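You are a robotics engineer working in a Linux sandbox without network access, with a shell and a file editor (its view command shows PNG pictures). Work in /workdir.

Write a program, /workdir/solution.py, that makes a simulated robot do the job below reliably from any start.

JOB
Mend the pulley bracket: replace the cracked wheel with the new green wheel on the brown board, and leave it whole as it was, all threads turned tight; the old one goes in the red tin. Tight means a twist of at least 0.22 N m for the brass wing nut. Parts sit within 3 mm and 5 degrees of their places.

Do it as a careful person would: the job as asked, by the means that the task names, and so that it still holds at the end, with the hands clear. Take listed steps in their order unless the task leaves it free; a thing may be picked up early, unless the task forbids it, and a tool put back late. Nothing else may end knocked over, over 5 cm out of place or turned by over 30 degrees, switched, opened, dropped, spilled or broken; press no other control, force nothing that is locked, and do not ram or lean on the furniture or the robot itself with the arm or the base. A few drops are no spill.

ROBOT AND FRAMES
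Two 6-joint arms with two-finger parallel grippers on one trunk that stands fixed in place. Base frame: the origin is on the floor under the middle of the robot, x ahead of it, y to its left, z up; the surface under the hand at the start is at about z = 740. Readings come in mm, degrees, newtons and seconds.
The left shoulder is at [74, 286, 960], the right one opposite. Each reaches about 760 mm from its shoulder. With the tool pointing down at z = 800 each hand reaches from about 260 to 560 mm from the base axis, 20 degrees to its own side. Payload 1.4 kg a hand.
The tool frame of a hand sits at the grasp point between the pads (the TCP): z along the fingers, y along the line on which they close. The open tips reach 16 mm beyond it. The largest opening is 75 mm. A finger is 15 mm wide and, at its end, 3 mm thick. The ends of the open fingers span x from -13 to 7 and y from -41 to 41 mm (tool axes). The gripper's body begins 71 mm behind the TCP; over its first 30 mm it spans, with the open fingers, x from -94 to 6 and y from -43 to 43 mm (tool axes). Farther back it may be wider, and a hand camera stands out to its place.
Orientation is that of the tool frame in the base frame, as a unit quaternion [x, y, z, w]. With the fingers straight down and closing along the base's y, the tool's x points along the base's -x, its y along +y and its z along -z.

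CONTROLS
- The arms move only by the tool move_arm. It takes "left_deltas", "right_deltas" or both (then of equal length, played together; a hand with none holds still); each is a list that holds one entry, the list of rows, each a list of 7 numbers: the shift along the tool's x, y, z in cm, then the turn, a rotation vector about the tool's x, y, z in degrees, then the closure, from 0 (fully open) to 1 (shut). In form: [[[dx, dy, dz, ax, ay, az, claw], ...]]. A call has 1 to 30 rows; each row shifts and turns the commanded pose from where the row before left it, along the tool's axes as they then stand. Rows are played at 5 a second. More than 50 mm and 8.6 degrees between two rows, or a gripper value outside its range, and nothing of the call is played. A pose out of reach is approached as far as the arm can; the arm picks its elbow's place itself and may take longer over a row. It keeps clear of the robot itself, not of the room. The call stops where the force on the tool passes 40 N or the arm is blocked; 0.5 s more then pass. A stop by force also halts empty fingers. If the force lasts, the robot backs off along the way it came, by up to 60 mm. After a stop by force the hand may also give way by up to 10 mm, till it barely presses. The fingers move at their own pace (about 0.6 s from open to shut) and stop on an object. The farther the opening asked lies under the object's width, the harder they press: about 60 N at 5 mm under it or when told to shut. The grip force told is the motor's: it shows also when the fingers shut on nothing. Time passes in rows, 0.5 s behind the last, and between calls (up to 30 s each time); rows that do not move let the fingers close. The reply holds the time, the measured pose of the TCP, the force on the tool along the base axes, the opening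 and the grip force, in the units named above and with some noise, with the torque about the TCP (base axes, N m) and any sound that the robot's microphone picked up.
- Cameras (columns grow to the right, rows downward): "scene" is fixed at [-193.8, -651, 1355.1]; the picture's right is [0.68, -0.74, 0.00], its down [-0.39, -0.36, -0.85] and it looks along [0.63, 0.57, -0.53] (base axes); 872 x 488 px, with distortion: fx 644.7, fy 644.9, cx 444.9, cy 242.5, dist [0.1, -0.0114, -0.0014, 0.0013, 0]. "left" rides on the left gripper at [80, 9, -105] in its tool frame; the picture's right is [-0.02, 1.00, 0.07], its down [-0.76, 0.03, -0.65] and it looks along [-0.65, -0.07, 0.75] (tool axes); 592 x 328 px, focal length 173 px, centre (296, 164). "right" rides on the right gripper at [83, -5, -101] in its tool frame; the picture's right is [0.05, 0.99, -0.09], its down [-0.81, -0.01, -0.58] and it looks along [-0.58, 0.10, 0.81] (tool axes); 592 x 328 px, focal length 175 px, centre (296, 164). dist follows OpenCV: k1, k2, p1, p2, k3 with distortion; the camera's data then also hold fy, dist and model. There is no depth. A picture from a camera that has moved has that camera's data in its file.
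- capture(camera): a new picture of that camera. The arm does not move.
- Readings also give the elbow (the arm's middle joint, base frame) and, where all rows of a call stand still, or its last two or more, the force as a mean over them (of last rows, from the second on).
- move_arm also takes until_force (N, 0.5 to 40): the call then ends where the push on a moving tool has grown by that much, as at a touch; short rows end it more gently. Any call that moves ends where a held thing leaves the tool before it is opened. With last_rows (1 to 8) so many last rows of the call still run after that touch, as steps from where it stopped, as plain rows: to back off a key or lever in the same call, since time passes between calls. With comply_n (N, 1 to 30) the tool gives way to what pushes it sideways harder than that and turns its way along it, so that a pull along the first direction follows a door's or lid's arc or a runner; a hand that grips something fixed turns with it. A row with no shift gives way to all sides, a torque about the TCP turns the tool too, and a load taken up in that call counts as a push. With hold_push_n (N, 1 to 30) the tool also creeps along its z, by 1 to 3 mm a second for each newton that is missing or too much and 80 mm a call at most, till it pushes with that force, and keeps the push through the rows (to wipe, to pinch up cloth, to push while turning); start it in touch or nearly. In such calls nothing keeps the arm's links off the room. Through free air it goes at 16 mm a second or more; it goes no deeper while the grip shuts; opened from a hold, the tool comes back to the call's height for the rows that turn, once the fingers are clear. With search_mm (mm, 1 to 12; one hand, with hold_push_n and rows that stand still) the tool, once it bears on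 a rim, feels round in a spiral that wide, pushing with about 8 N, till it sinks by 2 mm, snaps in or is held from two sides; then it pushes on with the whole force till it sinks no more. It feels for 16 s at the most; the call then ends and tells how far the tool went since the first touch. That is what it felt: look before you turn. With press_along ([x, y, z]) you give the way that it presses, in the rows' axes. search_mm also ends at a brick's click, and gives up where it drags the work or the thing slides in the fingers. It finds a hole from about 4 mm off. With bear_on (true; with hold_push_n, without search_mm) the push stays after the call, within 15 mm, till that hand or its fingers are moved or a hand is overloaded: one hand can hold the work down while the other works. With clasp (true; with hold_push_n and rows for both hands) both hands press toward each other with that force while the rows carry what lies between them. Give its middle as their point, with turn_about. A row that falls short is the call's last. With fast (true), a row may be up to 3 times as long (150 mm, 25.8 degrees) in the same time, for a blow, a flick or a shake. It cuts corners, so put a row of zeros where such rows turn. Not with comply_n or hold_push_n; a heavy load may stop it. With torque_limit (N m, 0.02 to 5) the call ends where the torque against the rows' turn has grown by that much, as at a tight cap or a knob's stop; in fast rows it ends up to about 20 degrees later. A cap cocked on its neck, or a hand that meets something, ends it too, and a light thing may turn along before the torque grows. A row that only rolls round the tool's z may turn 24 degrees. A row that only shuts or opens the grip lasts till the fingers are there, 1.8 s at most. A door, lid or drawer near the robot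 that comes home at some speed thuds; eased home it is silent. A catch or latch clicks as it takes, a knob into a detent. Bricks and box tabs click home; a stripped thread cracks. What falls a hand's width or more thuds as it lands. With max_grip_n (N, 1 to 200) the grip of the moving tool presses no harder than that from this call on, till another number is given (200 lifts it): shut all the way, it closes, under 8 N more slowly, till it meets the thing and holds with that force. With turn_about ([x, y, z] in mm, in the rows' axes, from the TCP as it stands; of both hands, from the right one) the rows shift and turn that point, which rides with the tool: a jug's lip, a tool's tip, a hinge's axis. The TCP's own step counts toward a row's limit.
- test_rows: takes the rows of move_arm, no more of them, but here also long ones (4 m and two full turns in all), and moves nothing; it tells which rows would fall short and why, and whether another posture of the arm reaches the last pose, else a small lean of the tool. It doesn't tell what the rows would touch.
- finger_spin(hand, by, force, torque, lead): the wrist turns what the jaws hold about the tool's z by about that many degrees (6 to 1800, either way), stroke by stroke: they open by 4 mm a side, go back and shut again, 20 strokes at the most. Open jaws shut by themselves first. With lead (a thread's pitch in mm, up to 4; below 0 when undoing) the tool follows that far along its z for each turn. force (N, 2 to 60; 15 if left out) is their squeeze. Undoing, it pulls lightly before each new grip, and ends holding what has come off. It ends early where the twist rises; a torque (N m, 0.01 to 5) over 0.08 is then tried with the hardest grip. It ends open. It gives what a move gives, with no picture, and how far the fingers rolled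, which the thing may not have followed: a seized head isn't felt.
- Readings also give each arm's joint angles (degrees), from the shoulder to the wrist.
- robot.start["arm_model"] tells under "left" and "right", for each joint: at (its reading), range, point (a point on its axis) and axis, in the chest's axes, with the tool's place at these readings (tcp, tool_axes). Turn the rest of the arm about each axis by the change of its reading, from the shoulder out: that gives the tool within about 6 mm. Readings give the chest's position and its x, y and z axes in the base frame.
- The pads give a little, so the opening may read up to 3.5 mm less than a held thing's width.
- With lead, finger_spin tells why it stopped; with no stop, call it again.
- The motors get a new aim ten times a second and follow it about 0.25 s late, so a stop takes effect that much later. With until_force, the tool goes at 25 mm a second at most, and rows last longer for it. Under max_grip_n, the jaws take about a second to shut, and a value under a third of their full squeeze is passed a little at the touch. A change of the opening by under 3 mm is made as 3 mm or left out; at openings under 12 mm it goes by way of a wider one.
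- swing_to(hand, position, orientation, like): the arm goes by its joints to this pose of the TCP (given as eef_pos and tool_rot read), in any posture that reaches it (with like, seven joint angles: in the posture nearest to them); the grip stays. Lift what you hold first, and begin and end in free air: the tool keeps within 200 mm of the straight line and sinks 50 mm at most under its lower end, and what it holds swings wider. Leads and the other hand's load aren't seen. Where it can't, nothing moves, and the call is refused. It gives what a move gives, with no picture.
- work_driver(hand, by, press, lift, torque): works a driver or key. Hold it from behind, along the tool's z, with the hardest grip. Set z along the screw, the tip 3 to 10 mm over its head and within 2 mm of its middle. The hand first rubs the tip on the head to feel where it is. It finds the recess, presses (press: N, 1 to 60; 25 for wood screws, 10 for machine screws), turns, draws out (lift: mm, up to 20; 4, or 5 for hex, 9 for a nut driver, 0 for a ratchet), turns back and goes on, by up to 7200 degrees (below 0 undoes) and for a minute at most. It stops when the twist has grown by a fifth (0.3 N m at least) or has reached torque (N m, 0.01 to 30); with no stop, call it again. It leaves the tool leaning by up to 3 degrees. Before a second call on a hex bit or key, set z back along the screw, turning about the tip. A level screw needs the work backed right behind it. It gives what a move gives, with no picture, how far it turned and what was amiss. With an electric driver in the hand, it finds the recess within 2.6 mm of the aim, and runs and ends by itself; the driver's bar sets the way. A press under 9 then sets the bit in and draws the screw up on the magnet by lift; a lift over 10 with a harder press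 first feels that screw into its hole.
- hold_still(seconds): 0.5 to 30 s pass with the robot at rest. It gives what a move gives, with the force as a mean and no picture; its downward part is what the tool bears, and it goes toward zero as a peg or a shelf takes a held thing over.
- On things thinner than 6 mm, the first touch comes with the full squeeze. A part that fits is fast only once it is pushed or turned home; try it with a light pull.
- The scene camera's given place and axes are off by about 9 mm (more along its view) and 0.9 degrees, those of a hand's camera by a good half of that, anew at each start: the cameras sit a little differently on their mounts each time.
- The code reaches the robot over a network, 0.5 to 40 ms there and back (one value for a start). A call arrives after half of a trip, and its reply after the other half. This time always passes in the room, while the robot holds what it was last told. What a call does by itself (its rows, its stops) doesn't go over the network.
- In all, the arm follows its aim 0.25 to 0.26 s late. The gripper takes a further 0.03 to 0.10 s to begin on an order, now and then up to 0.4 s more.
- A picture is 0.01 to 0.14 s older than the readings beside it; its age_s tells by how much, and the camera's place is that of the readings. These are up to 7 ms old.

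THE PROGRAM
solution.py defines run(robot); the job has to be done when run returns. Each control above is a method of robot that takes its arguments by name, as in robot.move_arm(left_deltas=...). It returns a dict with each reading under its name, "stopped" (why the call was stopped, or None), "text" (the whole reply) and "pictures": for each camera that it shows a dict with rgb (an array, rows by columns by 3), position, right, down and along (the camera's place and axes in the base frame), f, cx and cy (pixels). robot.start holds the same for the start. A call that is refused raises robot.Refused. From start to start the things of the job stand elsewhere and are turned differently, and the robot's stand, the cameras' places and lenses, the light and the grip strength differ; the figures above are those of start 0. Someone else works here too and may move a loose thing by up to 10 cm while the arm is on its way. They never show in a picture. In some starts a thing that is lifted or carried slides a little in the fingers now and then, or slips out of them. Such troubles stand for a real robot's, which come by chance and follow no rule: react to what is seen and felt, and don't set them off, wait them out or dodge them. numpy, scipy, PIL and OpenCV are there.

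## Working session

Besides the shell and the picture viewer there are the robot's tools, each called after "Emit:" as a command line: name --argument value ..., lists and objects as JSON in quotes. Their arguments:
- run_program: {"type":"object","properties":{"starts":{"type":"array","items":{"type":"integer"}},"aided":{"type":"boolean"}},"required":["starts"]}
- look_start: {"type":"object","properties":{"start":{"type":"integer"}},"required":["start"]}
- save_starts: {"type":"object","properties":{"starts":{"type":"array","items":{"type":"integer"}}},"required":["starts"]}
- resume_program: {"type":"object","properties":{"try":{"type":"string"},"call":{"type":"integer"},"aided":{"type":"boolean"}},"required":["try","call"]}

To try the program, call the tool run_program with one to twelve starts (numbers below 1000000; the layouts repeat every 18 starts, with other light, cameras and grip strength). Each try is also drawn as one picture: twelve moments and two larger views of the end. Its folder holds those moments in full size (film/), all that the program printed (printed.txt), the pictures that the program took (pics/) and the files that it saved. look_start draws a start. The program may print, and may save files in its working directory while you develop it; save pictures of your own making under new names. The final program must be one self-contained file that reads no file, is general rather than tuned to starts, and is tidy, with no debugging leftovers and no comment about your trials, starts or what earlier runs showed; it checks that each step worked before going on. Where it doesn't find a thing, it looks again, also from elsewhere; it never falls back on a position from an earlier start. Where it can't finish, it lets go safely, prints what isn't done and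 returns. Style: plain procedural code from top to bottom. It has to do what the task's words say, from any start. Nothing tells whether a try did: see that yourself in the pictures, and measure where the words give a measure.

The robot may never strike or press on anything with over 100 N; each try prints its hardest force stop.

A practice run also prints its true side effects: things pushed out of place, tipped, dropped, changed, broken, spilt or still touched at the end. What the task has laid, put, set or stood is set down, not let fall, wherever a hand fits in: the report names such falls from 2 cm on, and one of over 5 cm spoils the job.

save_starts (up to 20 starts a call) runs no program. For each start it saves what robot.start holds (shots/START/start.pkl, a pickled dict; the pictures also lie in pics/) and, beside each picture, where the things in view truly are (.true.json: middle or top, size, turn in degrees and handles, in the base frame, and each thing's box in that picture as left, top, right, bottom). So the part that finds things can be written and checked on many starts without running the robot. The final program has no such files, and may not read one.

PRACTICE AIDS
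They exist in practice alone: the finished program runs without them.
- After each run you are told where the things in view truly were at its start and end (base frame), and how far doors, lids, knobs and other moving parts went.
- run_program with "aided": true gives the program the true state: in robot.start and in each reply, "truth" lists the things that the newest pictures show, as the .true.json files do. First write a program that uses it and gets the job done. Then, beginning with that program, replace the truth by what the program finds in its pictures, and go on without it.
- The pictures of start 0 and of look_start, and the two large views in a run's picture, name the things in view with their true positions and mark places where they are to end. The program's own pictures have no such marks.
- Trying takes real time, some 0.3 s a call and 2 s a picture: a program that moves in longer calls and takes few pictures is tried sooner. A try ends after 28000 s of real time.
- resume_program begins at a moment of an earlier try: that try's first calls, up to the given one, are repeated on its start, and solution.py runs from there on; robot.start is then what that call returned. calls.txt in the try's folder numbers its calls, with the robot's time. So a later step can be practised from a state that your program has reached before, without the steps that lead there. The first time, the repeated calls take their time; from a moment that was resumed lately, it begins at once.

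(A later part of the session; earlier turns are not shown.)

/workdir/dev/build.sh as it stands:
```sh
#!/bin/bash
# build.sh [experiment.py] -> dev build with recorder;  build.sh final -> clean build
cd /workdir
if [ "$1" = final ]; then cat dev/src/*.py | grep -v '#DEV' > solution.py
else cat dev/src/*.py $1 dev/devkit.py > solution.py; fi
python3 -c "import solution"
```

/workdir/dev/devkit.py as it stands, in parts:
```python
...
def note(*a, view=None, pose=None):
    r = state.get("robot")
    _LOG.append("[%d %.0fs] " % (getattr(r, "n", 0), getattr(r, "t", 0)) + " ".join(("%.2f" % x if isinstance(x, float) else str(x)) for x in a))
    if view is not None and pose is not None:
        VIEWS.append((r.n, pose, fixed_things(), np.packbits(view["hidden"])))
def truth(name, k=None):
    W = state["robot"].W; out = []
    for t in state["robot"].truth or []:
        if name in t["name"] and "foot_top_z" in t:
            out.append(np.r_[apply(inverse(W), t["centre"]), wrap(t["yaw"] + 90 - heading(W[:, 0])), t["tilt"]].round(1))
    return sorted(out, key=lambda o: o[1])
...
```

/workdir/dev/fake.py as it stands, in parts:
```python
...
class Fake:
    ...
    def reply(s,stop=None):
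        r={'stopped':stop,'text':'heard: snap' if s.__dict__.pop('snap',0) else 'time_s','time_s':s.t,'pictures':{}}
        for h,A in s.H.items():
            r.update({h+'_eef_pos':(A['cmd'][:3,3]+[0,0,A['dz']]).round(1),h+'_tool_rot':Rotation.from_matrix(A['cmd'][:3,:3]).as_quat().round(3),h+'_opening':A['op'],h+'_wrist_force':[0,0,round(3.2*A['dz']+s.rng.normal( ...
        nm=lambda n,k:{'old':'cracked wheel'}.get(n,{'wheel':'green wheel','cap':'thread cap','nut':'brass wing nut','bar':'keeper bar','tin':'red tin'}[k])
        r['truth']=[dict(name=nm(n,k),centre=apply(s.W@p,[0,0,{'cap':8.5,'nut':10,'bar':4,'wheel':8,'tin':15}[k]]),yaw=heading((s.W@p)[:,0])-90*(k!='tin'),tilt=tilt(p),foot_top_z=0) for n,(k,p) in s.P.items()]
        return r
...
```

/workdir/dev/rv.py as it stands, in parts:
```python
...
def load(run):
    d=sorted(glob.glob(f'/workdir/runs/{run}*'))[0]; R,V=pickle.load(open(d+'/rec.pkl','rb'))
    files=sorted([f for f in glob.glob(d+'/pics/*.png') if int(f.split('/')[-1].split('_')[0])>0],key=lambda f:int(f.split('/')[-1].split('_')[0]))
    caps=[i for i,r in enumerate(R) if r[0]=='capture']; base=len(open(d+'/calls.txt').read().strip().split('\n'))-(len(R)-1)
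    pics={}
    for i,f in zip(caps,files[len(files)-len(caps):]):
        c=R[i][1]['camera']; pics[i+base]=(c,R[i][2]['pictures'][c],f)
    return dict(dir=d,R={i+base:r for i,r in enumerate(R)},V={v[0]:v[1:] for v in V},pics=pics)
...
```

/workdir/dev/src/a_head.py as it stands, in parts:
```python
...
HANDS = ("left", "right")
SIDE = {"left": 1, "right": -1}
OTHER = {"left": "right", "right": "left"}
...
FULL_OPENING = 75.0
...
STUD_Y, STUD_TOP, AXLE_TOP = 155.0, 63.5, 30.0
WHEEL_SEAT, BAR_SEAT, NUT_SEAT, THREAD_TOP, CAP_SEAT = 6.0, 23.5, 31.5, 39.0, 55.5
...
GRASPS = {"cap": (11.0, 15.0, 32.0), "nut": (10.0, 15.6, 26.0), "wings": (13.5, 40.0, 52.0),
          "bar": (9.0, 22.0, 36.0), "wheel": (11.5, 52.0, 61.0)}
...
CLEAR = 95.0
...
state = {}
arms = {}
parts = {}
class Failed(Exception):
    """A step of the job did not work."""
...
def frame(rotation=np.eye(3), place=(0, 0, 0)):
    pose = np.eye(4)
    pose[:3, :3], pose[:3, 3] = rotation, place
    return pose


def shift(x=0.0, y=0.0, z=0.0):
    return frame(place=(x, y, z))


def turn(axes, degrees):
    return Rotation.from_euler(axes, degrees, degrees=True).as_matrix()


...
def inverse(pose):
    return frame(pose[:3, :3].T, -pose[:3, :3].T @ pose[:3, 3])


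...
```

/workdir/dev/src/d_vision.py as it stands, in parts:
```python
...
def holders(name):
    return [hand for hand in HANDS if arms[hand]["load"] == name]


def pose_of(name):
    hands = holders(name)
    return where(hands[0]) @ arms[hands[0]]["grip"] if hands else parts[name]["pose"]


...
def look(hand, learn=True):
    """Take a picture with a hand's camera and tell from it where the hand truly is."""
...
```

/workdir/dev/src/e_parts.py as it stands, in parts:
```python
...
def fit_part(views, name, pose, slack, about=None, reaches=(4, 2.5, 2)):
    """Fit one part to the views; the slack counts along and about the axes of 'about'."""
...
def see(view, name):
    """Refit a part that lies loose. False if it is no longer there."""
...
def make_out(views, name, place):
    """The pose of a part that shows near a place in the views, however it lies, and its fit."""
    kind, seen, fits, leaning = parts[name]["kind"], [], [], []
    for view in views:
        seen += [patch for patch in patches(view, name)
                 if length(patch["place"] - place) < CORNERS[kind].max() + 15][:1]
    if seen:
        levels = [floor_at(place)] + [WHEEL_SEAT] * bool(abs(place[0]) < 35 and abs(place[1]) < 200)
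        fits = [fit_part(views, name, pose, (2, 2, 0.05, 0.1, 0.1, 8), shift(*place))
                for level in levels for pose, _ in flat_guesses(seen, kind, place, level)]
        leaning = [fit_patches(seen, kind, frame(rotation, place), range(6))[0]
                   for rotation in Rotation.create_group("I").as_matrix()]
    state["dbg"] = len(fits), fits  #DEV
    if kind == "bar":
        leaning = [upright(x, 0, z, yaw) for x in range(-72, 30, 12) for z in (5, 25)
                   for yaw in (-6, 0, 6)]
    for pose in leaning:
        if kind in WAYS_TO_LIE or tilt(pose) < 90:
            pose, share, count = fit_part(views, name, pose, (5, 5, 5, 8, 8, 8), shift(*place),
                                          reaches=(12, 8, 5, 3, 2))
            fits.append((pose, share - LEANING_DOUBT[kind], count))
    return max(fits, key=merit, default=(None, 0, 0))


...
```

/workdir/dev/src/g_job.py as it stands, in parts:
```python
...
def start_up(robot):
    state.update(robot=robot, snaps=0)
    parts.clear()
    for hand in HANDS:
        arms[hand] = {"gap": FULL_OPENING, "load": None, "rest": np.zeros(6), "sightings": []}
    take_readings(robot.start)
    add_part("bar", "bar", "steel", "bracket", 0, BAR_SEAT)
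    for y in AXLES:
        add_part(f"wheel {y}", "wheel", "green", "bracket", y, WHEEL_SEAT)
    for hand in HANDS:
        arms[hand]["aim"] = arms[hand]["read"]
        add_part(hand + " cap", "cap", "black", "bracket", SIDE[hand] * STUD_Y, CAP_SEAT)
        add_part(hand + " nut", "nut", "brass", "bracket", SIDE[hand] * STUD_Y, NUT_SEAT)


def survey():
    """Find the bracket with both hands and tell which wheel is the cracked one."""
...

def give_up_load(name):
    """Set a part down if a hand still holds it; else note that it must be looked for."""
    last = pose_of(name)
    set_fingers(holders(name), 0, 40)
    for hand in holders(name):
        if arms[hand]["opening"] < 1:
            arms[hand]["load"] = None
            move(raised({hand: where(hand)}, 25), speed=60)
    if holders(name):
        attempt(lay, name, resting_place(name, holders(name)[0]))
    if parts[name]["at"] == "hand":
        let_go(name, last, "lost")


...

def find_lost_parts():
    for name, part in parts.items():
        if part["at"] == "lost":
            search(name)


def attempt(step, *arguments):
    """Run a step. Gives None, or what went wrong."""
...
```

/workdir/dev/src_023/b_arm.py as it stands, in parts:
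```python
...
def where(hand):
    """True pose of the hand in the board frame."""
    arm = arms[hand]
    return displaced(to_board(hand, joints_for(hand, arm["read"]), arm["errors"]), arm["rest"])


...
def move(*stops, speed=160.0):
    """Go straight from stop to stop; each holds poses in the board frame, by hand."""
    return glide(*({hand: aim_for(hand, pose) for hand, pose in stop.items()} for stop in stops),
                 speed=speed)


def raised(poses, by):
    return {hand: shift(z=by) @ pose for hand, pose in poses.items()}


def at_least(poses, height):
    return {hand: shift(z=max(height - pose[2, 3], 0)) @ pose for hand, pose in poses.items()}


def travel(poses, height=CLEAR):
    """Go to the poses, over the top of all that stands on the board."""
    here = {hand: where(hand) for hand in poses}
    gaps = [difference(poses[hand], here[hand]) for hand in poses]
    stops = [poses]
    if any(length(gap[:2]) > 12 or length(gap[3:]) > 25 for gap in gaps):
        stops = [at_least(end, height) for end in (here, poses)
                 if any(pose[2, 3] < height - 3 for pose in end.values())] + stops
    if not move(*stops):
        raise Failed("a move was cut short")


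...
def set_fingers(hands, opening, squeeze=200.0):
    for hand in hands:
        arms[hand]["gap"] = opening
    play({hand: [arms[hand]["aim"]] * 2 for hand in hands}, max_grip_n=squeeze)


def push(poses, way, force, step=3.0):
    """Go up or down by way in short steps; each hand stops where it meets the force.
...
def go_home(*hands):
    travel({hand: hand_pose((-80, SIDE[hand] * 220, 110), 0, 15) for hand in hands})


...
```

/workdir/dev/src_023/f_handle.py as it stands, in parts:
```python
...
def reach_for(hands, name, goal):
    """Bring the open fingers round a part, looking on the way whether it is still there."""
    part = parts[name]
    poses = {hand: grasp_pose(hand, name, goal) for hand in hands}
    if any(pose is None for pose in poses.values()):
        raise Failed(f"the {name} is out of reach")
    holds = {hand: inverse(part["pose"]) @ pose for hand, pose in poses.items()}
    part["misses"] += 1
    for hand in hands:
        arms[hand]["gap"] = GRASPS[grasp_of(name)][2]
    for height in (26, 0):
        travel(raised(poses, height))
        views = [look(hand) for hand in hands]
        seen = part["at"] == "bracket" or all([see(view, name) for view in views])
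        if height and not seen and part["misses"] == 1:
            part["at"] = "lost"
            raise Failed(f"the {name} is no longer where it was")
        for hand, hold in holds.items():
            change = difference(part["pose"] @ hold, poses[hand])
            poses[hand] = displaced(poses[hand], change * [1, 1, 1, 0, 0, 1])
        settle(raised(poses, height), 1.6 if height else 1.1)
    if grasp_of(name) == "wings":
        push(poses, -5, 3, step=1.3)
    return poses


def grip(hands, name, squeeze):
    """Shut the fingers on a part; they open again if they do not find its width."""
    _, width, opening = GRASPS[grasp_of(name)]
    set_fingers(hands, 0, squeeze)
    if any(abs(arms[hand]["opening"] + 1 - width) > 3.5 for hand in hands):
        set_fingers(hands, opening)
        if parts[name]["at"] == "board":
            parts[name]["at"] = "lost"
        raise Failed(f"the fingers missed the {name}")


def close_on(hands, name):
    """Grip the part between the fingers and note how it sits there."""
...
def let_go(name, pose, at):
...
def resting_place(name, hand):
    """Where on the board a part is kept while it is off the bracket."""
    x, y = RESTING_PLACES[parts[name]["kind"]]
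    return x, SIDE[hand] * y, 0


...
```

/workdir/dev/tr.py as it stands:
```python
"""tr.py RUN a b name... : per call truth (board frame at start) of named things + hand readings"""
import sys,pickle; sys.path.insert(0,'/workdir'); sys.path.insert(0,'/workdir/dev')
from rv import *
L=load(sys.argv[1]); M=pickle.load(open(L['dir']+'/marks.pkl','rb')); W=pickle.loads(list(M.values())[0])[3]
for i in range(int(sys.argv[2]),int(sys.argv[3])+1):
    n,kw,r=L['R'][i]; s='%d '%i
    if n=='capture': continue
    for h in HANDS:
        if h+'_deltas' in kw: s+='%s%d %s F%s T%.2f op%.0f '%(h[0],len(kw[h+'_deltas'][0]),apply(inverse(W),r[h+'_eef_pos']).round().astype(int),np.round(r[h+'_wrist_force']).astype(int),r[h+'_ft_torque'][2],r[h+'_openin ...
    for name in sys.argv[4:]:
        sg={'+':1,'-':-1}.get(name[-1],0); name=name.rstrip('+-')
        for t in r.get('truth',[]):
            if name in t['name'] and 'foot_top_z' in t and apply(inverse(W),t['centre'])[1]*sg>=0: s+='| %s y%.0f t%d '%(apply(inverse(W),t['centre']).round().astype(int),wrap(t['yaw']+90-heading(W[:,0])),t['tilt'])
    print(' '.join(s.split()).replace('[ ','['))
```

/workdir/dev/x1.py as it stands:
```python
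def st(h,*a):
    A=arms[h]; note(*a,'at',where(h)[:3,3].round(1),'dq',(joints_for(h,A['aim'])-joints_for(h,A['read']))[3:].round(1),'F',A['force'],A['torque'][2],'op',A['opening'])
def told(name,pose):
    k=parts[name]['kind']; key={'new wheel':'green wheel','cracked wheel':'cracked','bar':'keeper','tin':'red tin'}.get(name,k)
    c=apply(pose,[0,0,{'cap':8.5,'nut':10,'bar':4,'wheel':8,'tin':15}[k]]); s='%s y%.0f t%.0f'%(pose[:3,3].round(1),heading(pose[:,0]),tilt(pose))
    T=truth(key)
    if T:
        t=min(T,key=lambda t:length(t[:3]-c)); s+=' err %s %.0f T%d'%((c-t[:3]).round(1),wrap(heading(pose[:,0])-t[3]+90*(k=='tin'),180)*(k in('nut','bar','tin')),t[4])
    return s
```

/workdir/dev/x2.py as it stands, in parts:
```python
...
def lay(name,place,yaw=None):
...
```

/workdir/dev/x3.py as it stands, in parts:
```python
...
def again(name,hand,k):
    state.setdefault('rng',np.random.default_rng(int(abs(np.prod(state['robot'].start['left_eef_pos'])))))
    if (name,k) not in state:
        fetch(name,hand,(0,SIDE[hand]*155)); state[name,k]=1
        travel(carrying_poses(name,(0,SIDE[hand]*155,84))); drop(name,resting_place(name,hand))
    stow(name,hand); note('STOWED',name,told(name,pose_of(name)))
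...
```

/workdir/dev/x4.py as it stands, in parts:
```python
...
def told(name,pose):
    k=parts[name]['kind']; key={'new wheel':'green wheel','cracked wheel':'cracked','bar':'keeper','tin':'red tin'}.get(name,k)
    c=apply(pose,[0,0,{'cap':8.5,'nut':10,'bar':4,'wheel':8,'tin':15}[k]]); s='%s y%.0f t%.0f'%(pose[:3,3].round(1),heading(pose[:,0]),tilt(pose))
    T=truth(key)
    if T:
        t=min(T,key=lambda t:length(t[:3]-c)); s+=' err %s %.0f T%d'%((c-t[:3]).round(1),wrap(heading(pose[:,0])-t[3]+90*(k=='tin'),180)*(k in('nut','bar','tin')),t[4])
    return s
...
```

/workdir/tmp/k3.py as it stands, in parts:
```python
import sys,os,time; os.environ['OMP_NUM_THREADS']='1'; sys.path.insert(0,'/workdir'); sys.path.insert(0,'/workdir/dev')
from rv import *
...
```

```bash
cd /workdir && python3 - <<'E'
import sys; sys.path.insert(0,'/workdir/dev'); from ed import *
sub('''                arms[hand]["aim"] = arms[hand]["read"]
            return False
    return True
''','''                arms[hand]["aim"] = arms[hand]["read"]
            if "left the tool" in reply["text"]:
                raise Failed("a part slipped out of the fingers")
            return False
    return True
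''')
fn('''def put_aside(name):
    """Lay a held part at its resting place.

    Lifted by one end, the bar would jam on the studs, so there it is let down again."""
    hand = holders(name)[0]
    poses = {each: where(each) for each in holders(name)}
    x, _, z = poses[hand][:3, 3] - [0, 0, GRASPS["bar"][0]]
    over_studs = name == "bar" and abs(x) < 8
    if over_studs and z < STUD_TOP:
        push(poses, BAR_SEAT - z - 6, 7)
        return
    if over_studs:
        move(at_least(poses, CLEAR + 35), speed=50)
    lay(name, resting_place(name, hand))


def give_up_load(name):
    """Set a part down if a hand still holds it; else note that it must be looked for."""
    last = pose_of(name)
    set_fingers(holders(name), 0, 40)
    for hand in holders(name):
        if arms[hand]["opening"] < 1:
            arms[hand]["load"] = None
            move(raised({hand: where(hand)}, 25), speed=60)
            attempt(go_home, hand)
    if holders(name):
        attempt(put_aside, name)
    if parts[name]["at"] == "hand":
        let_go(name, last, "lost")
''','give_up_load')
sub('''            give_up_load(name)
    move(''','''            give_up_load(name)
    for hand in HANDS:
        if arms[hand]["gap"] == 0:
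            set_fingers([hand], min(arms[hand]["opening"] + 12, FULL_OPENING))
    move(''')
E
sed -n '/^def run/,$p' dev/x2.py | head -30; grep -c "" dev/x2.py; grep -a -m2 "left the tool" runs/024_start39/log.txt; python3 - <<'E'
import sys; sys.path.insert(0,'/workdir/dev')
from rv import *
L=load('024_start39'); 
for n in (206,207,211): print(n,repr(L['R'][n][2]['stopped']),[l for l in L['R'][n][2]['text'].split('\n') if 'stop' in l])
E
```

```text
def run(robot):
    start_up(robot); state['rng']=np.random.default_rng(int(abs(np.prod(robot.start['left_eef_pos']))))
    for title,*step in STEPS[:6]:
        note('=====',title)
        if attempt(*step): return
    go_home(*HANDS)
    b=truth('keeper')
    if b and b[0][0]<-50:
        fetch_wheel('cracked wheel','left',parts['tin']['pose'][:3,3]); lay('cracked wheel',parts['tin']['pose'][:3,3]); go_home('left')
    reach_for(['right'],'new wheel',(0,-33)); close_on(['right'],'new wheel'); lay('new wheel',(0,-33,30)); go_home('right')
    checkpoint()
    for hand in HANDS:
        for x,y in [(-70,310),(-70,190),(-70,60),(-150,60),(-150,190),(-150,310),(10,310),(10,190),(10,60)]:
            pose=hand_pose((x,SIDE[hand]*y,125),0,12)
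            if in_reach(hand,pose): travel({hand:pose}); look(hand); note('STATION',hand,x,y)
        go_home(hand)
42
[206 319s]    >> stopped in row 3 (left hand): the held thing left the tool; the commanded pose is now the measured one
206 'stopped in row 3 (left hand): the held thing left the tool; the commanded pose is now the measured one' ['stopped in row 3 (left hand): the held thing left the tool; the commanded pose is now the measured one']
207 None []
211 None []
```

```bash
cd /workdir && grep -a "left the tool" runs/*/log.txt | cut -c1-60 | tail -30; cat > dev/x5.py <<'E'
exec(open('/workdir/dev/x1.py').read()) if False else None
E
{ cat dev/x1.py; cat <<'E'
_play=play
def play(tracks,**o):
    rng=state.setdefault('rng',np.random.default_rng(int(abs(np.prod(state['robot'].start['left_eef_pos'])))))
    hs=[h for h in tracks if arms[h]['load']=='bar' and arms[h]['opening']>5]; n=len(next(iter(tracks.values())))
    if hs and state.get('budget',0)>0 and arms[hs[0]]['gap']==0 and not o and rng.random()<0.035*n*(0.3 if len(holders('bar'))==1 else 1):
        h=hs[rng.integers(len(hs))]; state['budget']-=1; k=rng.integers(0,n)
        if k: _play({g:t[:k] for g,t in tracks.items()})
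        arms[h]['gap']=arms[h]['opening']+7
        _play({g:t[k:k+2] for g,t in tracks.items()})
        if len(holders('bar'))==2: a=arms[h]['aim']; _play({h:[shift(z=z)@a for z in (5,10,15,15)]})
        arms[h]['gap']=0; _play({h:[arms[h]['aim']]*2},max_grip_n=40)
        for g in tracks: note('DROP',h,k,n,g,where(g)[:3,3].round(),arms[g]['opening'],truth('keeper'))
        raise Failed('dropped')
    return _play(tracks,**o)
def arm_budget():
    state['budget']=2; note('STOWED bracket',truth('washing'),truth('keeper'))
STEPS=STEPS[:6]+[('b',arm_budget),STEPS[6],('b',arm_budget),STEPS[9]]*3+[('b',arm_budget)]
E
} > dev/x5.py; dev/build.sh dev/x5.py
```

```text
runs/010_start8/log.txt:[102 143s]    >> stopped in row 3 (r
runs/014_start8/log.txt:[176 308s]    >> stopped in row 3 (r
runs/016_start14/log.txt:[578 702s]    >> stopped in row 1 (
runs/018_start39/log.txt:[152 260s]    >> stopped in row 5 (
runs/019_start48/log.txt:[46 53s]    >> stopped in row 10 (r
runs/020_start38/log.txt:[75 84s]    >> stopped in row 6 (ri
runs/020_start38/log.txt:[176 193s]    >> stopped in row 5 (
runs/020_start38/log.txt:[363 448s]    >> stopped in row 12 
runs/020_start38/log.txt:[770 972s]    >> stopped in row 14 
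runs/020_start38/log.txt:[802 1010s]    >> stopped in row 1 
runs/020_start44/log.txt:[175 196s]    >> heard: thud | stop
runs/020_start44/log.txt:[249 283s]    >> stopped in row 7 (
runs/021_start44/log.txt:[115 127s]    >> stopped in row 10 
runs/021_start47/log.txt:[75 81s]    >> stopped in row 5 (ri
runs/023_start50/log.txt:[205 318s]    >> stopped in row 5 (
runs/024_start39/log.txt:[206 319s]    >> stopped in row 3 (
runs/024_start75/log.txt:[177 291s]    >> heard: thud | stop
```

Emit:
run_program --starts '[39,40,42,43]' --aided true

```text
start 39: the program ran to its end; ended at 1580 s after 1027 calls; force stops 0; side effects: none; picture: runs/025_start39/film.png
truly, at the start (base frame, mm): green wheel middle [508.0, 112.0, 754.0], turned -92.0 degrees; green wheel middle [506.0, 46.0, 754.0], turned -92.0 degrees; green wheel middle [382.0, -280.0, 748.0], turned 59.0 degrees; green wheel middle [502.0, -86.0, 754.0], turned -92.0 degrees; keeper bar middle [505.0, 13.0, 767.0], turned -92.0 degrees; brass wing nut middle [510.0, 168.0, 781.0], turned -92.0 degrees; thread cap middle [510.0, 168.0, 804.0], turned -92.0 degrees; brass wing nut middle [500.0, -142.0, 781.0], turned -92.0 degrees; thread cap middle [500.0, -142.0, 804.0], turned -92.0 degrees; cracked wheel middle [504.0, -20.0, 754.0], turned -92.0 degrees; red tin top [470.0, 347.0, 744.0], turned 0.0 degrees; red tin middle [470.0, 347.0, 755.0], turned 0.0 degrees; hall door middle [-26.0, -730.0, 991.0], turned to 0.0 degrees (shut 0.0, open 100.0)
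truly, at the end (base frame, mm): green wheel middle [507.0, 111.0, 754.0], turned -88.0 degrees; green wheel middle [505.0, 46.0, 754.0], turned -92.0 degrees; green wheel middle [382.0, -280.0, 748.0], turned 59.0 degrees; green wheel middle [501.0, -85.0, 754.0], turned -90.0 degrees; keeper bar middle [459.0, 8.0, 760.0], turned -75.0 degrees; brass wing nut middle [394.0, 183.0, 750.0], turned 159.0 degrees; thread cap middle [403.0, 214.0, 748.0], turned -105.0 degrees; brass wing nut middle [380.0, -118.0, 750.0], turned 31.0 degrees; thread cap middle [390.0, -182.0, 748.0], turned -70.0 degrees; cracked wheel middle [504.0, -20.0, 754.0], turned -92.0 degrees; red tin top [469.0, 347.0, 744.0], turned 0.0 degrees; red tin middle [469.0, 347.0, 755.0], turned 0.0 degrees; washing line bracket middle [504.0, 13.0, 775.0], turned -92.0 degrees; brown board middle [465.0, 14.0, 739.0], turned -92.0 degrees; pulley bracket leaflet middle [710.0, 22.0, 864.0], turned -92.0 degrees
truly, parts that move: hall door turns from 0 (shut) to 100 (open) degrees: 0 at the start, 0 to 0 on the way, 0 at the end
Gave up because something lay under the fingers.
Not done: put the keeper bar back, b

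start 40: the program ran to its end; ended at 798 s after 469 calls; force stops 4, the hardest at 54 N; side effects: none; picture: runs/025_start40/film.png
truly, at the start (base frame, mm): green wheel middle [536.0, 59.0, 770.0], turned -90.0 degrees; green wheel middle [536.0, -7.0, 770.0], turned -90.0 degrees; green wheel middle [473.0, -303.0, 764.0], turned -73.0 degrees; green wheel middle [536.0, -139.0, 770.0], turned -90.0 degrees; keeper bar middle [536.0, -40.0, 783.0], turned -90.0 degrees; brass wing nut middle [536.0, 115.0, 797.0], turned -90.0 degrees; thread cap middle [536.0, 115.0, 820.0], turned -90.0 degrees; brass wing nut middle [537.0, -195.0, 797.0], turned -90.0 degrees; thread cap middle [537.0, -195.0, 820.0], turned -90.0 degrees; cracked wheel middle [536.0, -73.0, 770.0], turned -90.0 degrees; red tin top [502.0, 317.0, 760.0], turned -158.0 degrees; washing line bracket middle [536.0, -40.0, 791.0], turned -90.0 degrees; hall door lever middle [319.0, -799.0, 1028.0], turned to -0.0 degrees (shut 0.0, open 40.0); brown board middle [496.0, -40.0, 755.0], turned -90.0 degrees; red tin middle [502.0, 317.0, 771.0], turned -158.0 degrees; hall door middle [31.0, -800.0, 1007.0], turned to 0.0 degrees (shut 0.0, open 100.0)
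truly, at the end (base frame, mm): green wheel middle [535.0, 60.0, 770.0], turned -90.0 degrees; green wheel middle [536.0, -7.0, 770.0], turned -90.0 degrees; green wheel middle [473.0, -303.0, 764.0], turned -73.0 degrees; green wheel middle [536.0, -139.0, 770.0], turned -90.0 degrees; keeper bar middle [487.0, -32.0, 775.0], turned -108.0 degrees; brass wing nut middle [416.0, 95.0, 766.0], turned 154.0 degrees; thread cap middle [427.0, 158.0, 764.0], turned -111.0 degrees; brass wing nut middle [414.0, -174.0, 766.0], turned 35.0 degrees; thread cap middle [429.0, -238.0, 764.0], turned -80.0 degrees; cracked wheel middle [536.0, -72.0, 770.0], turned -91.0 degrees; red tin middle [502.0, 318.0, 771.0], turned -158.0 degrees; washing line bracket middle [535.0, -40.0, 791.0], turned -90.0 degrees; brown board middle [496.0, -40.0, 755.0], turned -90.0 degrees; pulley bracket leaflet middle [740.0, -60.0, 880.0], turned -92.0 degrees
truly, parts that move: hall door lever turns from 0 (shut) to 40 (open) degrees: -0 at the start, -0 to -0 on the way, -0 at the end; hall door turns from 0 (shut) to 100 (open) degrees: 0 at the start, 0 to 0 on the way, 0 at the end
Gave up because a move was cut short.
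Not done: lift the keeper bar off, b, put the keeper bar back, b, lift the keeper bar off, b, put the keeper bar back, b, lift the keeper bar off, b, put the keeper bar back, b

start 42: the program ran to its end; ended at 699 s after 591 calls; force stops 0; side effects: none; picture: runs/025_start42/film.png
truly, at the start (base frame, mm): green wheel middle [420.0, 265.0, 768.0], turned -76.0 degrees; green wheel middle [435.0, 201.0, 768.0], turned -76.0 degrees; green wheel middle [587.0, -78.0, 760.0], turned 26.0 degrees; green wheel middle [467.0, 73.0, 768.0], turned -76.0 degrees; keeper bar middle [443.0, 169.0, 782.0], turned -76.0 degrees; brass wing nut middle [407.0, 320.0, 796.0], turned -76.0 degrees; thread cap middle [407.0, 320.0, 819.0], turned -76.0 degrees; brass wing nut middle [480.0, 18.0, 796.0], turned -76.0 degrees; thread cap middle [480.0, 18.0, 819.0], turned -76.0 degrees; cracked wheel middle [451.0, 137.0, 768.0], turned -76.0 degrees; red tin top [331.0, 521.0, 758.0], turned 64.0 degrees; hall door lever middle [409.0, -620.0, 1027.0], turned to -0.0 degrees (shut 0.0, open 40.0); washing line bracket middle [443.0, 169.0, 789.0], turned -76.0 degrees; brown board middle [404.0, 160.0, 753.0], turned -76.0 degrees; red tin middle [331.0, 521.0, 769.0], turned 64.0 degrees; hall door middle [128.0, -688.0, 1005.0], turned to 0.0 degrees (shut 0.0, open 100.0)
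truly, at the end (base frame, mm): green wheel middle [420.0, 265.0, 768.0], turned -76.0 degrees; green wheel middle [436.0, 200.0, 768.0], turned -76.0 degrees; green wheel middle [587.0, -78.0, 760.0], turned 26.0 degrees; green wheel middle [467.0, 72.0, 768.0], turned -76.0 degrees; keeper bar middle [443.0, 169.0, 782.0], turned -77.0 degrees; brass wing nut middle [295.0, 271.0, 764.0], turned 175.0 degrees; thread cap middle [291.0, 337.0, 763.0], turned -81.0 degrees; brass wing nut middle [357.0, 10.0, 764.0], turned 47.0 degrees; thread cap middle [384.0, -47.0, 763.0], turned -52.0 degrees; cracked wheel middle [451.0, 136.0, 768.0], turned -76.0 degrees; red tin top [331.0, 520.0, 758.0], turned 64.0 degrees; red tin middle [331.0, 520.0, 769.0], turned 64.0 degrees; washing line bracket middle [443.0, 168.0, 789.0], turned -76.0 degrees; brown board middle [404.0, 160.0, 753.0], turned -76.0 degrees; pulley bracket leaflet middle [631.0, 218.0, 879.0], turned -75.0 degrees
truly, parts that move: hall door lever turns from 0 (shut) to 40 (open) degrees: -0 at the start, -0 to -0 on the way, -0 at the end; hall door turns from 0 (shut) to 100 (open) degrees: 0 at the start, 0 to 0 on the way, 0 at the end

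start 43: the program ran to its end; ended at 704 s after 666 calls; force stops 0; side effects: none; picture: runs/025_start43/film.png
truly, at the start (base frame, mm): green wheel middle [469.0, 52.0, 760.0], turned -92.0 degrees; green wheel middle [466.0, -14.0, 760.0], turned -92.0 degrees; green wheel middle [494.0, -427.0, 754.0], turned -2.0 degrees; green wheel middle [461.0, -146.0, 760.0], turned -92.0 degrees; keeper bar middle [465.0, -47.0, 773.0], turned -92.0 degrees; brass wing nut middle [471.0, 108.0, 787.0], turned -92.0 degrees; thread cap middle [471.0, 108.0, 810.0], turned -92.0 degrees; brass wing nut middle [459.0, -202.0, 787.0], turned -92.0 degrees; thread cap middle [459.0, -202.0, 810.0], turned -92.0 degrees; cracked wheel middle [463.0, -80.0, 760.0], turned -92.0 degrees; red tin top [460.0, 314.0, 750.0], turned 90.0 degrees; washing line bracket middle [465.0, -47.0, 781.0], turned -92.0 degrees; brown board middle [425.0, -45.0, 745.0], turned -92.0 degrees; red tin middle [460.0, 314.0, 761.0], turned 90.0 degrees; hall door middle [-72.0, -786.0, 997.0], turned to 0.0 degrees (shut 0.0, open 100.0)
truly, at the end (base frame, mm): green wheel middle [468.0, 52.0, 760.0], turned -92.0 degrees; green wheel middle [466.0, -14.0, 760.0], turned -92.0 degrees; green wheel middle [494.0, -426.0, 754.0], turned -2.0 degrees; green wheel middle [460.0, -146.0, 760.0], turned -92.0 degrees; keeper bar middle [465.0, -47.0, 773.0], turned -92.0 degrees; brass wing nut middle [350.0, 94.0, 756.0], turned 143.0 degrees; thread cap middle [365.0, 155.0, 754.0], turned -117.0 degrees; brass wing nut middle [340.0, -176.0, 756.0], turned 25.0 degrees; thread cap middle [349.0, -241.0, 754.0], turned -79.0 degrees; cracked wheel middle [463.0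, -80.0, 760.0], turned -92.0 degrees; red tin middle [459.0, 314.0, 761.0], turned 90.0 degrees; washing line bracket middle [464.0, -47.0, 781.0], turned -92.0 degrees; brown board middle [425.0, -45.0, 745.0], turned -92.0 degrees; pulley bracket leaflet middle [669.0, 8.0, 870.0], turned -94.0 degrees
truly, parts that move: hall door turns from 0 (shut) to 100 (open) degrees: 0 at the start, 0 to 0 on the way, 0 at the end
```

```bash
cd /workdir; for s in 39 40 42 43; do echo "== $s"; W=135 dev/lr 025_start$s 0 9999 'DROP|TROUBLE|>> .*stopped' | awk '{k=$1; if(k!=p || $2!="DROP")print; p=k}' | head -22; done
```

```text
== 39
206 DROP l0 3 l[-66. 132. 29.] 0.00 [([-66. , -1.1, 7. , 0.8, 1. ])]
261 DROP r10 12 l[-2. 133. 84.] 21.40 [([-3. , 0.9, 78. , -0.2, 1. ])]
292 DROP r10 12 l[-2. 133. 84.] 21.40 [([-2. , 0.9, 77. , -0.2, 1. ])]
370 DROP r4 8 l[-67. 134. 48.] 21.40 [([-68.1, 1.8, 36. , -0.2, 3. ])]
374 >> stopped in row 3 (lhand): the held thing lthe tool
374 !!TROUBLE a part slipped out of the fingers
465 DROP l0 1 l[-1. 131. 49.] 0.00 [([-1. , -0. , 28. , -0.2, 0. ])]
494 DROP r0 1 l[-1. 131. 33.] 21.40 [([-1. , -0. , 27. , -0.2, 0. ])]
553 DROP r1 3 l[-0. 133. 76.] 21.40 [([-1. , 1. , 63. , -0.2, 3. ])]
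561 >> stopped in row 2 (lhand): the held thing lthe tool
561 !!TROUBLE a part slipped out of the fingers
716 !!TROUBLE the bar was not found
876 !!TROUBLE the bar was not found
1005 !!TROUBLE something lay under the fingers
1014 !!TROUBLE something lay under the fingers
1025 !!TROUBLE something lay under the fingers
== 40
210 DROP l3 8 l[-0. 131. 92.] 0.00 [([-1.5, 0. , 63. , -0.2, 4. ])]
437 !!TROUBLE something lay under the fingers
440 >> stopped in row 10 (lhand): the force on the tool passed its limit at 40 N (the readings are from after the stop)
440 !!TROUBLE a move was cut short
449 >> stopped in row 3 (lhand): the force on the tool passed its limit at 42 N (the readings are from after the stop)
449 !!TROUBLE a move was cut short
458 >> stopped in row 3 (lhand): the force on the tool passed its limit at 54 N (the readings are from after the stop)
458 !!TROUBLE a move was cut short
467 >> stopped in row 3 (lhand): the force on the tool passed its limit at 53 N (the readings are from after the stop)
467 !!TROUBLE a move was cut short
== 42
238 DROP l5 12 l[-23. 131. 110.] 0.00 [([-24.2, -4.4, 88. , -0.6, 0. ])]
271 DROP l11 12 l[-0. 129. 99.] 0.00 [([-1.5, 0.4, 74. , 0.4, 1. ])]
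373 DROP l0 1 l[1. 129. 90.] 0.00 [([-0.7, -0.9, 67. , 0.4, 2. ])]
378 >> stopped in row 8 (rhand): the held thing lthe tool
378 !!TROUBLE a part slipped out of the fingers
404 DROP l8 10 l[1. 128. 99.] 0.00 [([-55.2, -17.5, 38. , 1.4, 16. ])]
522 DROP l0 1 l[1. 129. 69.] 0.00 [([-1. , -1.8, 50. , 0.4, 1. ])]
== 43
241 DROP l0 1 l[2. 130. 76.] 0.00 [([-1. , -1. , 58. , 0.2, 1. ])]
282 DROP r3 4 l[-2. 134. 80.] 21.90 [([-3.1, 2.9, 73. , 0.2, 1. ])]
361 DROP r4 9 l[-67. 135. 77.] 21.60 [([-68.2, 3.4, 72. , 0.2, 1. ])]
402 DROP r0 1 l[-65. 130. 7.] 21.60 [([-66.1, 0.4, 4. , -0.8, 0. ])]
461 DROP r4 12 l[-53. 133. 94.] 21.60 [([-56.1, 1.8, 87. , -0.8, 0. ])]
562 DROP r2 12 l[-69. 133. 86.] 21.60 [([-70.2, 4.3, 78. , 0.2, 1. ])]
604 DROP r0 1 l[0. 133. 73.] 21.60 [([-1.1, 2. , 68. , -0.8, 1. ])]
```

```bash
cd /workdir && python3 dev/tr.py 025_start40 207 224 keeper 2>&1 | cut -c1-130; W=135 dev/lr 025_start40 210 440 'lay|examine|see|choose' | head -20; echo; python3 dev/tr.py 025_start39 551 563 keeper | cut -c1-130; echo; python3 dev/tr.py 025_start39 369 375 keeper | cut -c1-130; echo; python3 dev/tr.py 025_start42 372 380 keeper | cut -c1-130
```

```text
207 l3 [-1 134 68] F[0 0 -2] T-0.07 op22 r3 [-1 -130 70] F[1 0 -2] T-0.02 op22 | [-2 0 54] y-0 t0
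208 l2 [1 134 88] F[5 -2 -1] T0.03 op29 r2 [0 -131 88] F[-3 0 -2] T-0.07 op22 | [-1 0 63] y-0 t4
209 l4 [1 134 104] F[-2 2 0] T0.00 op29 | [-1 0 63] y-0 t4
210 l2 [0 134 102] F[3 -2 0] T0.00 op0 | [-1 0 63] y-0 t4
211 l2 [0 134 102] F[3 -1 0] T0.02 op0 r2 [0 -131 88] F[-3 -1 -2] T-0.04 op22 | [-1 0 63] y-0 t4
212 l4 [0 135 127] F[-2 1 0] T0.01 op0 | [-1 0 63] y-0 t4
213 l6 [-83 220 117] F[0 1 -1] T-0.03 op0 | [-2 0 63] y-0 t4
214 r7 [2 -125 139] F[-4 3 -3] T-0.09 op22 | [0 5 91] y1 t14
215 r9 [-54 -126 37] F[0 0 3] T-0.60 op23 | [-28 2 28] y-9 t3
217 r3 [-54 -125 30] F[0 -1 9] T-0.68 op23 | [-28 3 30] y-9 t7
218 r1 [-54 -125 28] F[1 1 11] T-0.77 op23 | [-28 3 31] y-10 t7
219 r1 [-54 -124 27] F[-1 0 10] T-0.79 op23 | [-28 4 31] y-10 t8
220 r1 [-55 -124 26] F[-1 0 12] T-0.79 op23 | [-28 4 31] y-10 t8
221 r1 [-55 -124 26] F[0 0 13] T-0.84 op23 | [-28 4 32] y-10 t8
222 r2 [-66 -128 19] F[1 0 1] T-0.01 op36 | [-33 5 23] y-12 t13
223 r3 [-70 -128 49] F[0 0 -2] T0.02 op36 | [-35 5 23] y-12 t17
216 lay bar [-41.5 2.7 21.1] y-3 t3 err [-13.2 0.5 -2.9] 6 T3
224 see bar 0.06 9 [-43.7 5.8 0. ] y-3 t0 err [-8.2 0.7 -19. ] 10 T17
231 examine bar [-43. 5. 0.] 0.34 370 [-16.1 -3. -0. ] y-18 t0 err [19.4 -8.1 -19. ] -6 T17
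240 examine bar [128. -129. 8.] 0.47 159 [9.6 7.9 -0.6] y-0 t2 err [45. 2.8 -19.6] 12 T17
247 examine bar [-0. -12. 8.] 0.40 152 [23.6 4.9 -2.6] y3 t32 err [61.2 -0.3 -22.2] 15 T17
253 examine bar [135. 226. 8.] 0.32 247 [49.7 -8. 3.6] y-2 t24 err [83.6 -12.8 -15.7] 10 T17
262 examine bar [-20. -1. 8.] 0.31 330 [-24.7 1.7 -0. ] y164 t0 err [10.8 -3.4 -19. ] -4 T17
270 examine bar [121. 207. 8.] 0.23 238 [44.9 -5.7 8.4] y-2 t24 err [78.8 -10.4 -10.9] 10 T17
279 examine bar [140. 26. 8.] 0.27 190 [-11.5 12.6 1.3] y0 t2 err [23.9 7.5 -17.7] 12 T17
289 examine bar [-5. -78. 8.] 0.29 425 [25. 0.3 28.5] y-1 t18 err [59.3 -4.7 9.3] 11 T17
295 examine bar [177. 118. 8.] 0.18 379 [37.7 6.6 15.1] y-0 t7 err [72.7 1.6 -3.9] 12 T17
301 examine bar [164. 155. 8.] 0.49 42 [-48.7 -3.6 18.1] y1 t6 err [-13.5 -8.4 -0.9] 13 T17
310 examine bar [-19. 56. 8.] 0.31 395 [-27.4 4.4 6. ] y-15 t0 err [8.1 -0.7 -13. ] -3 T17
322 examine bar [99. -40. 8.] 0.47 174 [9.9 2.1 -1.4] y0 t1 err [45.4 -3. -20.4] 12 T17
330 examine bar [72. -75. 8.] 0.34 190 [-10.2 9.1 0.1] y0 t7 err [24.9 3.9 -18.9] 12 T17
339 examine bar [87. 2. 8.] 0.55 114 [11.1 3.5 -3.3] y-0 t6 err [46.2 -1.5 -22.3] 12 T17
345 examine bar [209. 136. 8.] 0.50 153 [-53.9 7.3 33.5] y-2 t3 err [-18.3 2.4 14.5] 11 T17
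356 examine bar [123. 73. 8.] 0.49 125 [8.6 -5.7 1.1] y-1 t4 err [43.9 -10.6 -17.9] 11 T17
368 examine bar [174. 84. 8.] 0.14 312 [44.1 0.9 9.5] y-2 t10 err [79. -4. -9.6] 10 T17
375 examine bar [106. 23. 8.] 0.39 108 [10.4 -1.7 -1.8] y1 t4 err [45.7 -6.8 -20.8] 13 T17

551 l2 [-1 133 86] F[0 -2 0] T-0.04 op21 r2 [-2 -128 88] F[-3 -1 1] T-0.01 op28 | [-1 1 63] y-0 t3
552 r4 [-2 -128 101] F[2 1 0] T-0.03 op28 | [-1 1 63] y-0 t3
553 r2 [-2 -127 102] F[0 0 0] T-0.01 op0 | [-1 1 63] y-0 t3
554 l2 [-1 133 87] F[0 0 0] T0.00 op21 r2 [-2 -127 102] F[-1 0 -1] T0.00 op0 | [-1 1 63] y-0 t3
555 r4 [-1 -127 126] F[-1 0 -2] T0.01 op0 | [-1 1 63] y-0 t3
556 r6 [-81 -215 121] F[-1 0 0] T0.02 op0 | [-1 1 63] y-0 t3
557 l8 [2 127 138] F[-1 -2 -3] T0.08 op21 | [0 -4 90] y-0 t13
558 l9 [-52 127 38] F[2 0 2] T0.81 op23 | [-27 -1 28] y9 t3
560 l2 [-67 130 26] F[0 0 1] T0.00 op30 | [-35 -4 22] y13 t17
561 l2 [-63 130 29] F[0 0 1] T0.03 op7 | [-36 -4 23] y14 t7
562 l2 [-60 129 30] F[1 0 1] T-0.02 op36 | [-39 -5 22] y15 t9
563 r2 [-81 -215 121] F[0 0 0] T0.02 op12 | [-39 -5 22] y15 t9

369 r4 [-69 -124 75] F[0 0 -2] T-0.03 op28 | [-68 2 36] y-0 t3
370 r2 [-69 -124 76] F[-2 -1 0] T0.00 op0 | [-68 2 36] y-0 t3
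371 l2 [-69 131 58] F[-2 0 -1] T0.01 op21 r2 [-69 -124 76] F[-1 0 0] T0.01 op0 | [-68 2 36] y-0 t3
372 r4 [-69 -124 98] F[0 -1 0] T0.02 op0 | [-68 2 36] y-0 t3
373 r9 [-82 -214 121] F[-2 -1 0] T0.04 op0 | [-68 2 36] y-0 t3
374 l3 [-66 129 36] F[-2 1 1] T0.03 op0 | [-67 2 4] y-0 t0
375 l2 [-67 129 36] F[2 1 -1] T0.01 op36 | [-67 2 4] y-0 t0

372 l4 [-1 134 96] F[1 0 -1] T0.00 op29 | [-1 -1 67] y0 t2
373 l2 [-1 133 97] F[-1 0 0] T-0.02 op0 | [-1 -1 67] y0 t2
374 l2 [-1 133 97] F[-1 0 0] T0.00 op0 r2 [3 -140 84] F[-4 -1 -2] T-0.05 op22 | [-1 -1 67] y0 t2
375 l4 [1 133 119] F[0 -1 -2] T-0.01 op0 | [-1 -1 67] y0 t2
376 l6 [-79 217 116] F[-2 -1 0] T-0.02 op0 | [-1 -1 66] y0 t2
377 r8 [1 -139 138] F[-2 2 -2] T-0.05 op22 | [0 3 95] y0 t12
378 r8 [-64 -142 40] F[2 1 0] T-0.03 op0 | [-22 0 28] y-8 t16
379 r2 [-68 -143 40] F[0 0 4] T-0.01 op36 | [-21 0 28] y-8 t16
380 l2 [-79 217 116] F[0 0 0] T-0.02 op12 | [-21 0 28] y-8 t16
```

```bash
cd /workdir && python3 - <<'E'
import sys,re; sys.path.insert(0,'/workdir/dev'); from ed import *
p='/workdir/dev/src/g_job.py'; s=open(p).read()
a=s.index('def put_aside('); b=s.index('def find_lost_parts(')
s=s[:a]+'''def take_bar_again(hand):
    """Take the sagging end of the bar again, while the other hand holds on."""
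    set_fingers([hand], 50)
    view, held = look(hand), shift(*where(OTHER[hand])[:3, 3])
    sags = [held @ frame(turn("x", -SIDE[hand] * sag)) @ inverse(held) for sag in range(-2, 17)]
    fits = [fit_part([view], "bar", sag @ pose_of("bar"), (1, 2, 1, 1, 1, 1), held, (8, 5, 3, 2))
            for sag in sags]
    pose, share, _ = max(fits, key=merit)
    note("examine again", "%.2f" % share, told("bar", pose), told("bar", pose_of("bar")))  #DEV
    parts["bar"]["pose"] = pose if share > 0.5 else pose_of("bar")
    reach_for([hand], "bar", (0, 0))
    close_on([hand], "bar")


def put_aside(name):
    """Lay a held part at its resting place; if it has slipped away, it must be looked for."""
    hands, last = holders(name), pose_of(name)
    set_fingers(hands, 0, 40)
    for hand in hands:
        if arms[hand]["opening"] < 1:
            arms[hand]["load"] = None
            move(raised(present(hand), 25), speed=60)
    if not holders(name):
        let_go(name, last, "lost")
        return
    if name == "bar" and len(holders(name)) == 1:
        take_bar_again(OTHER[holders(name)[0]])
    move(at_least(present(*holders(name)), CLEAR), speed=50)
    lay(name, resting_place(name, hands[0]))


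def recover():
    """After a mishap: set down what is still held, and take both hands clear."""
    for name, part in parts.items():
        if part["at"] == "board" and part["misses"]:
            part["at"] = "lost"
        for _ in range(4):
            if holders(name):
                attempt(put_aside, name)
        if holders(name):
            attempt(push, present(*holders(name)), -CLEAR, 5)
            let_go(name, pose_of(name), "lost")
    for hand in HANDS:
        if arms[hand]["gap"] == 0:
            set_fingers([hand], min(arms[hand]["opening"] + 12, FULL_OPENING))
    move(at_least(present(*HANDS), CLEAR), speed=60)
    go_home(*HANDS)


'''+s[b:]
open(p,'w').write(s)
sub('''def raised(poses, by):''','''def present(*hands):
    return {hand: where(hand) for hand in hands}


def raised(poses, by):''')
sub('here = {hand: where(hand) for hand in poses}','here = present(*poses)')
sub('''        seen = part["at"] == "bracket" or all([see(view, name) for view in views])
        if height and not seen and part["misses"] == 1:
            part["at"] = "lost"
''','''        seen = part["at"] != "board" or all([see(view, name) for view in views])
        if height and not seen and part["misses"] == 1:
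''')
sub('''        if parts[name]["at"] == "board":
            parts[name]["at"] = "lost"
        raise Failed(f"the fingers missed''','''        raise Failed(f"the fingers missed''')
sub('''range(-72, 30, 12) for z in (5, 25)
                   for yaw in (-6, 0, 6)]''','''range(-72, 30, 12) for z in (5, 25)
                   for yaw in (-12, -6, 0, 6, 12)]''')
E
sed -i "s/state\['budget'\]=2/state['budget']=1+int(state.get('rng',np.random).random()<0.4)/" dev/x5.py; dev/build.sh dev/x5.py
```

```text
(no output)
```

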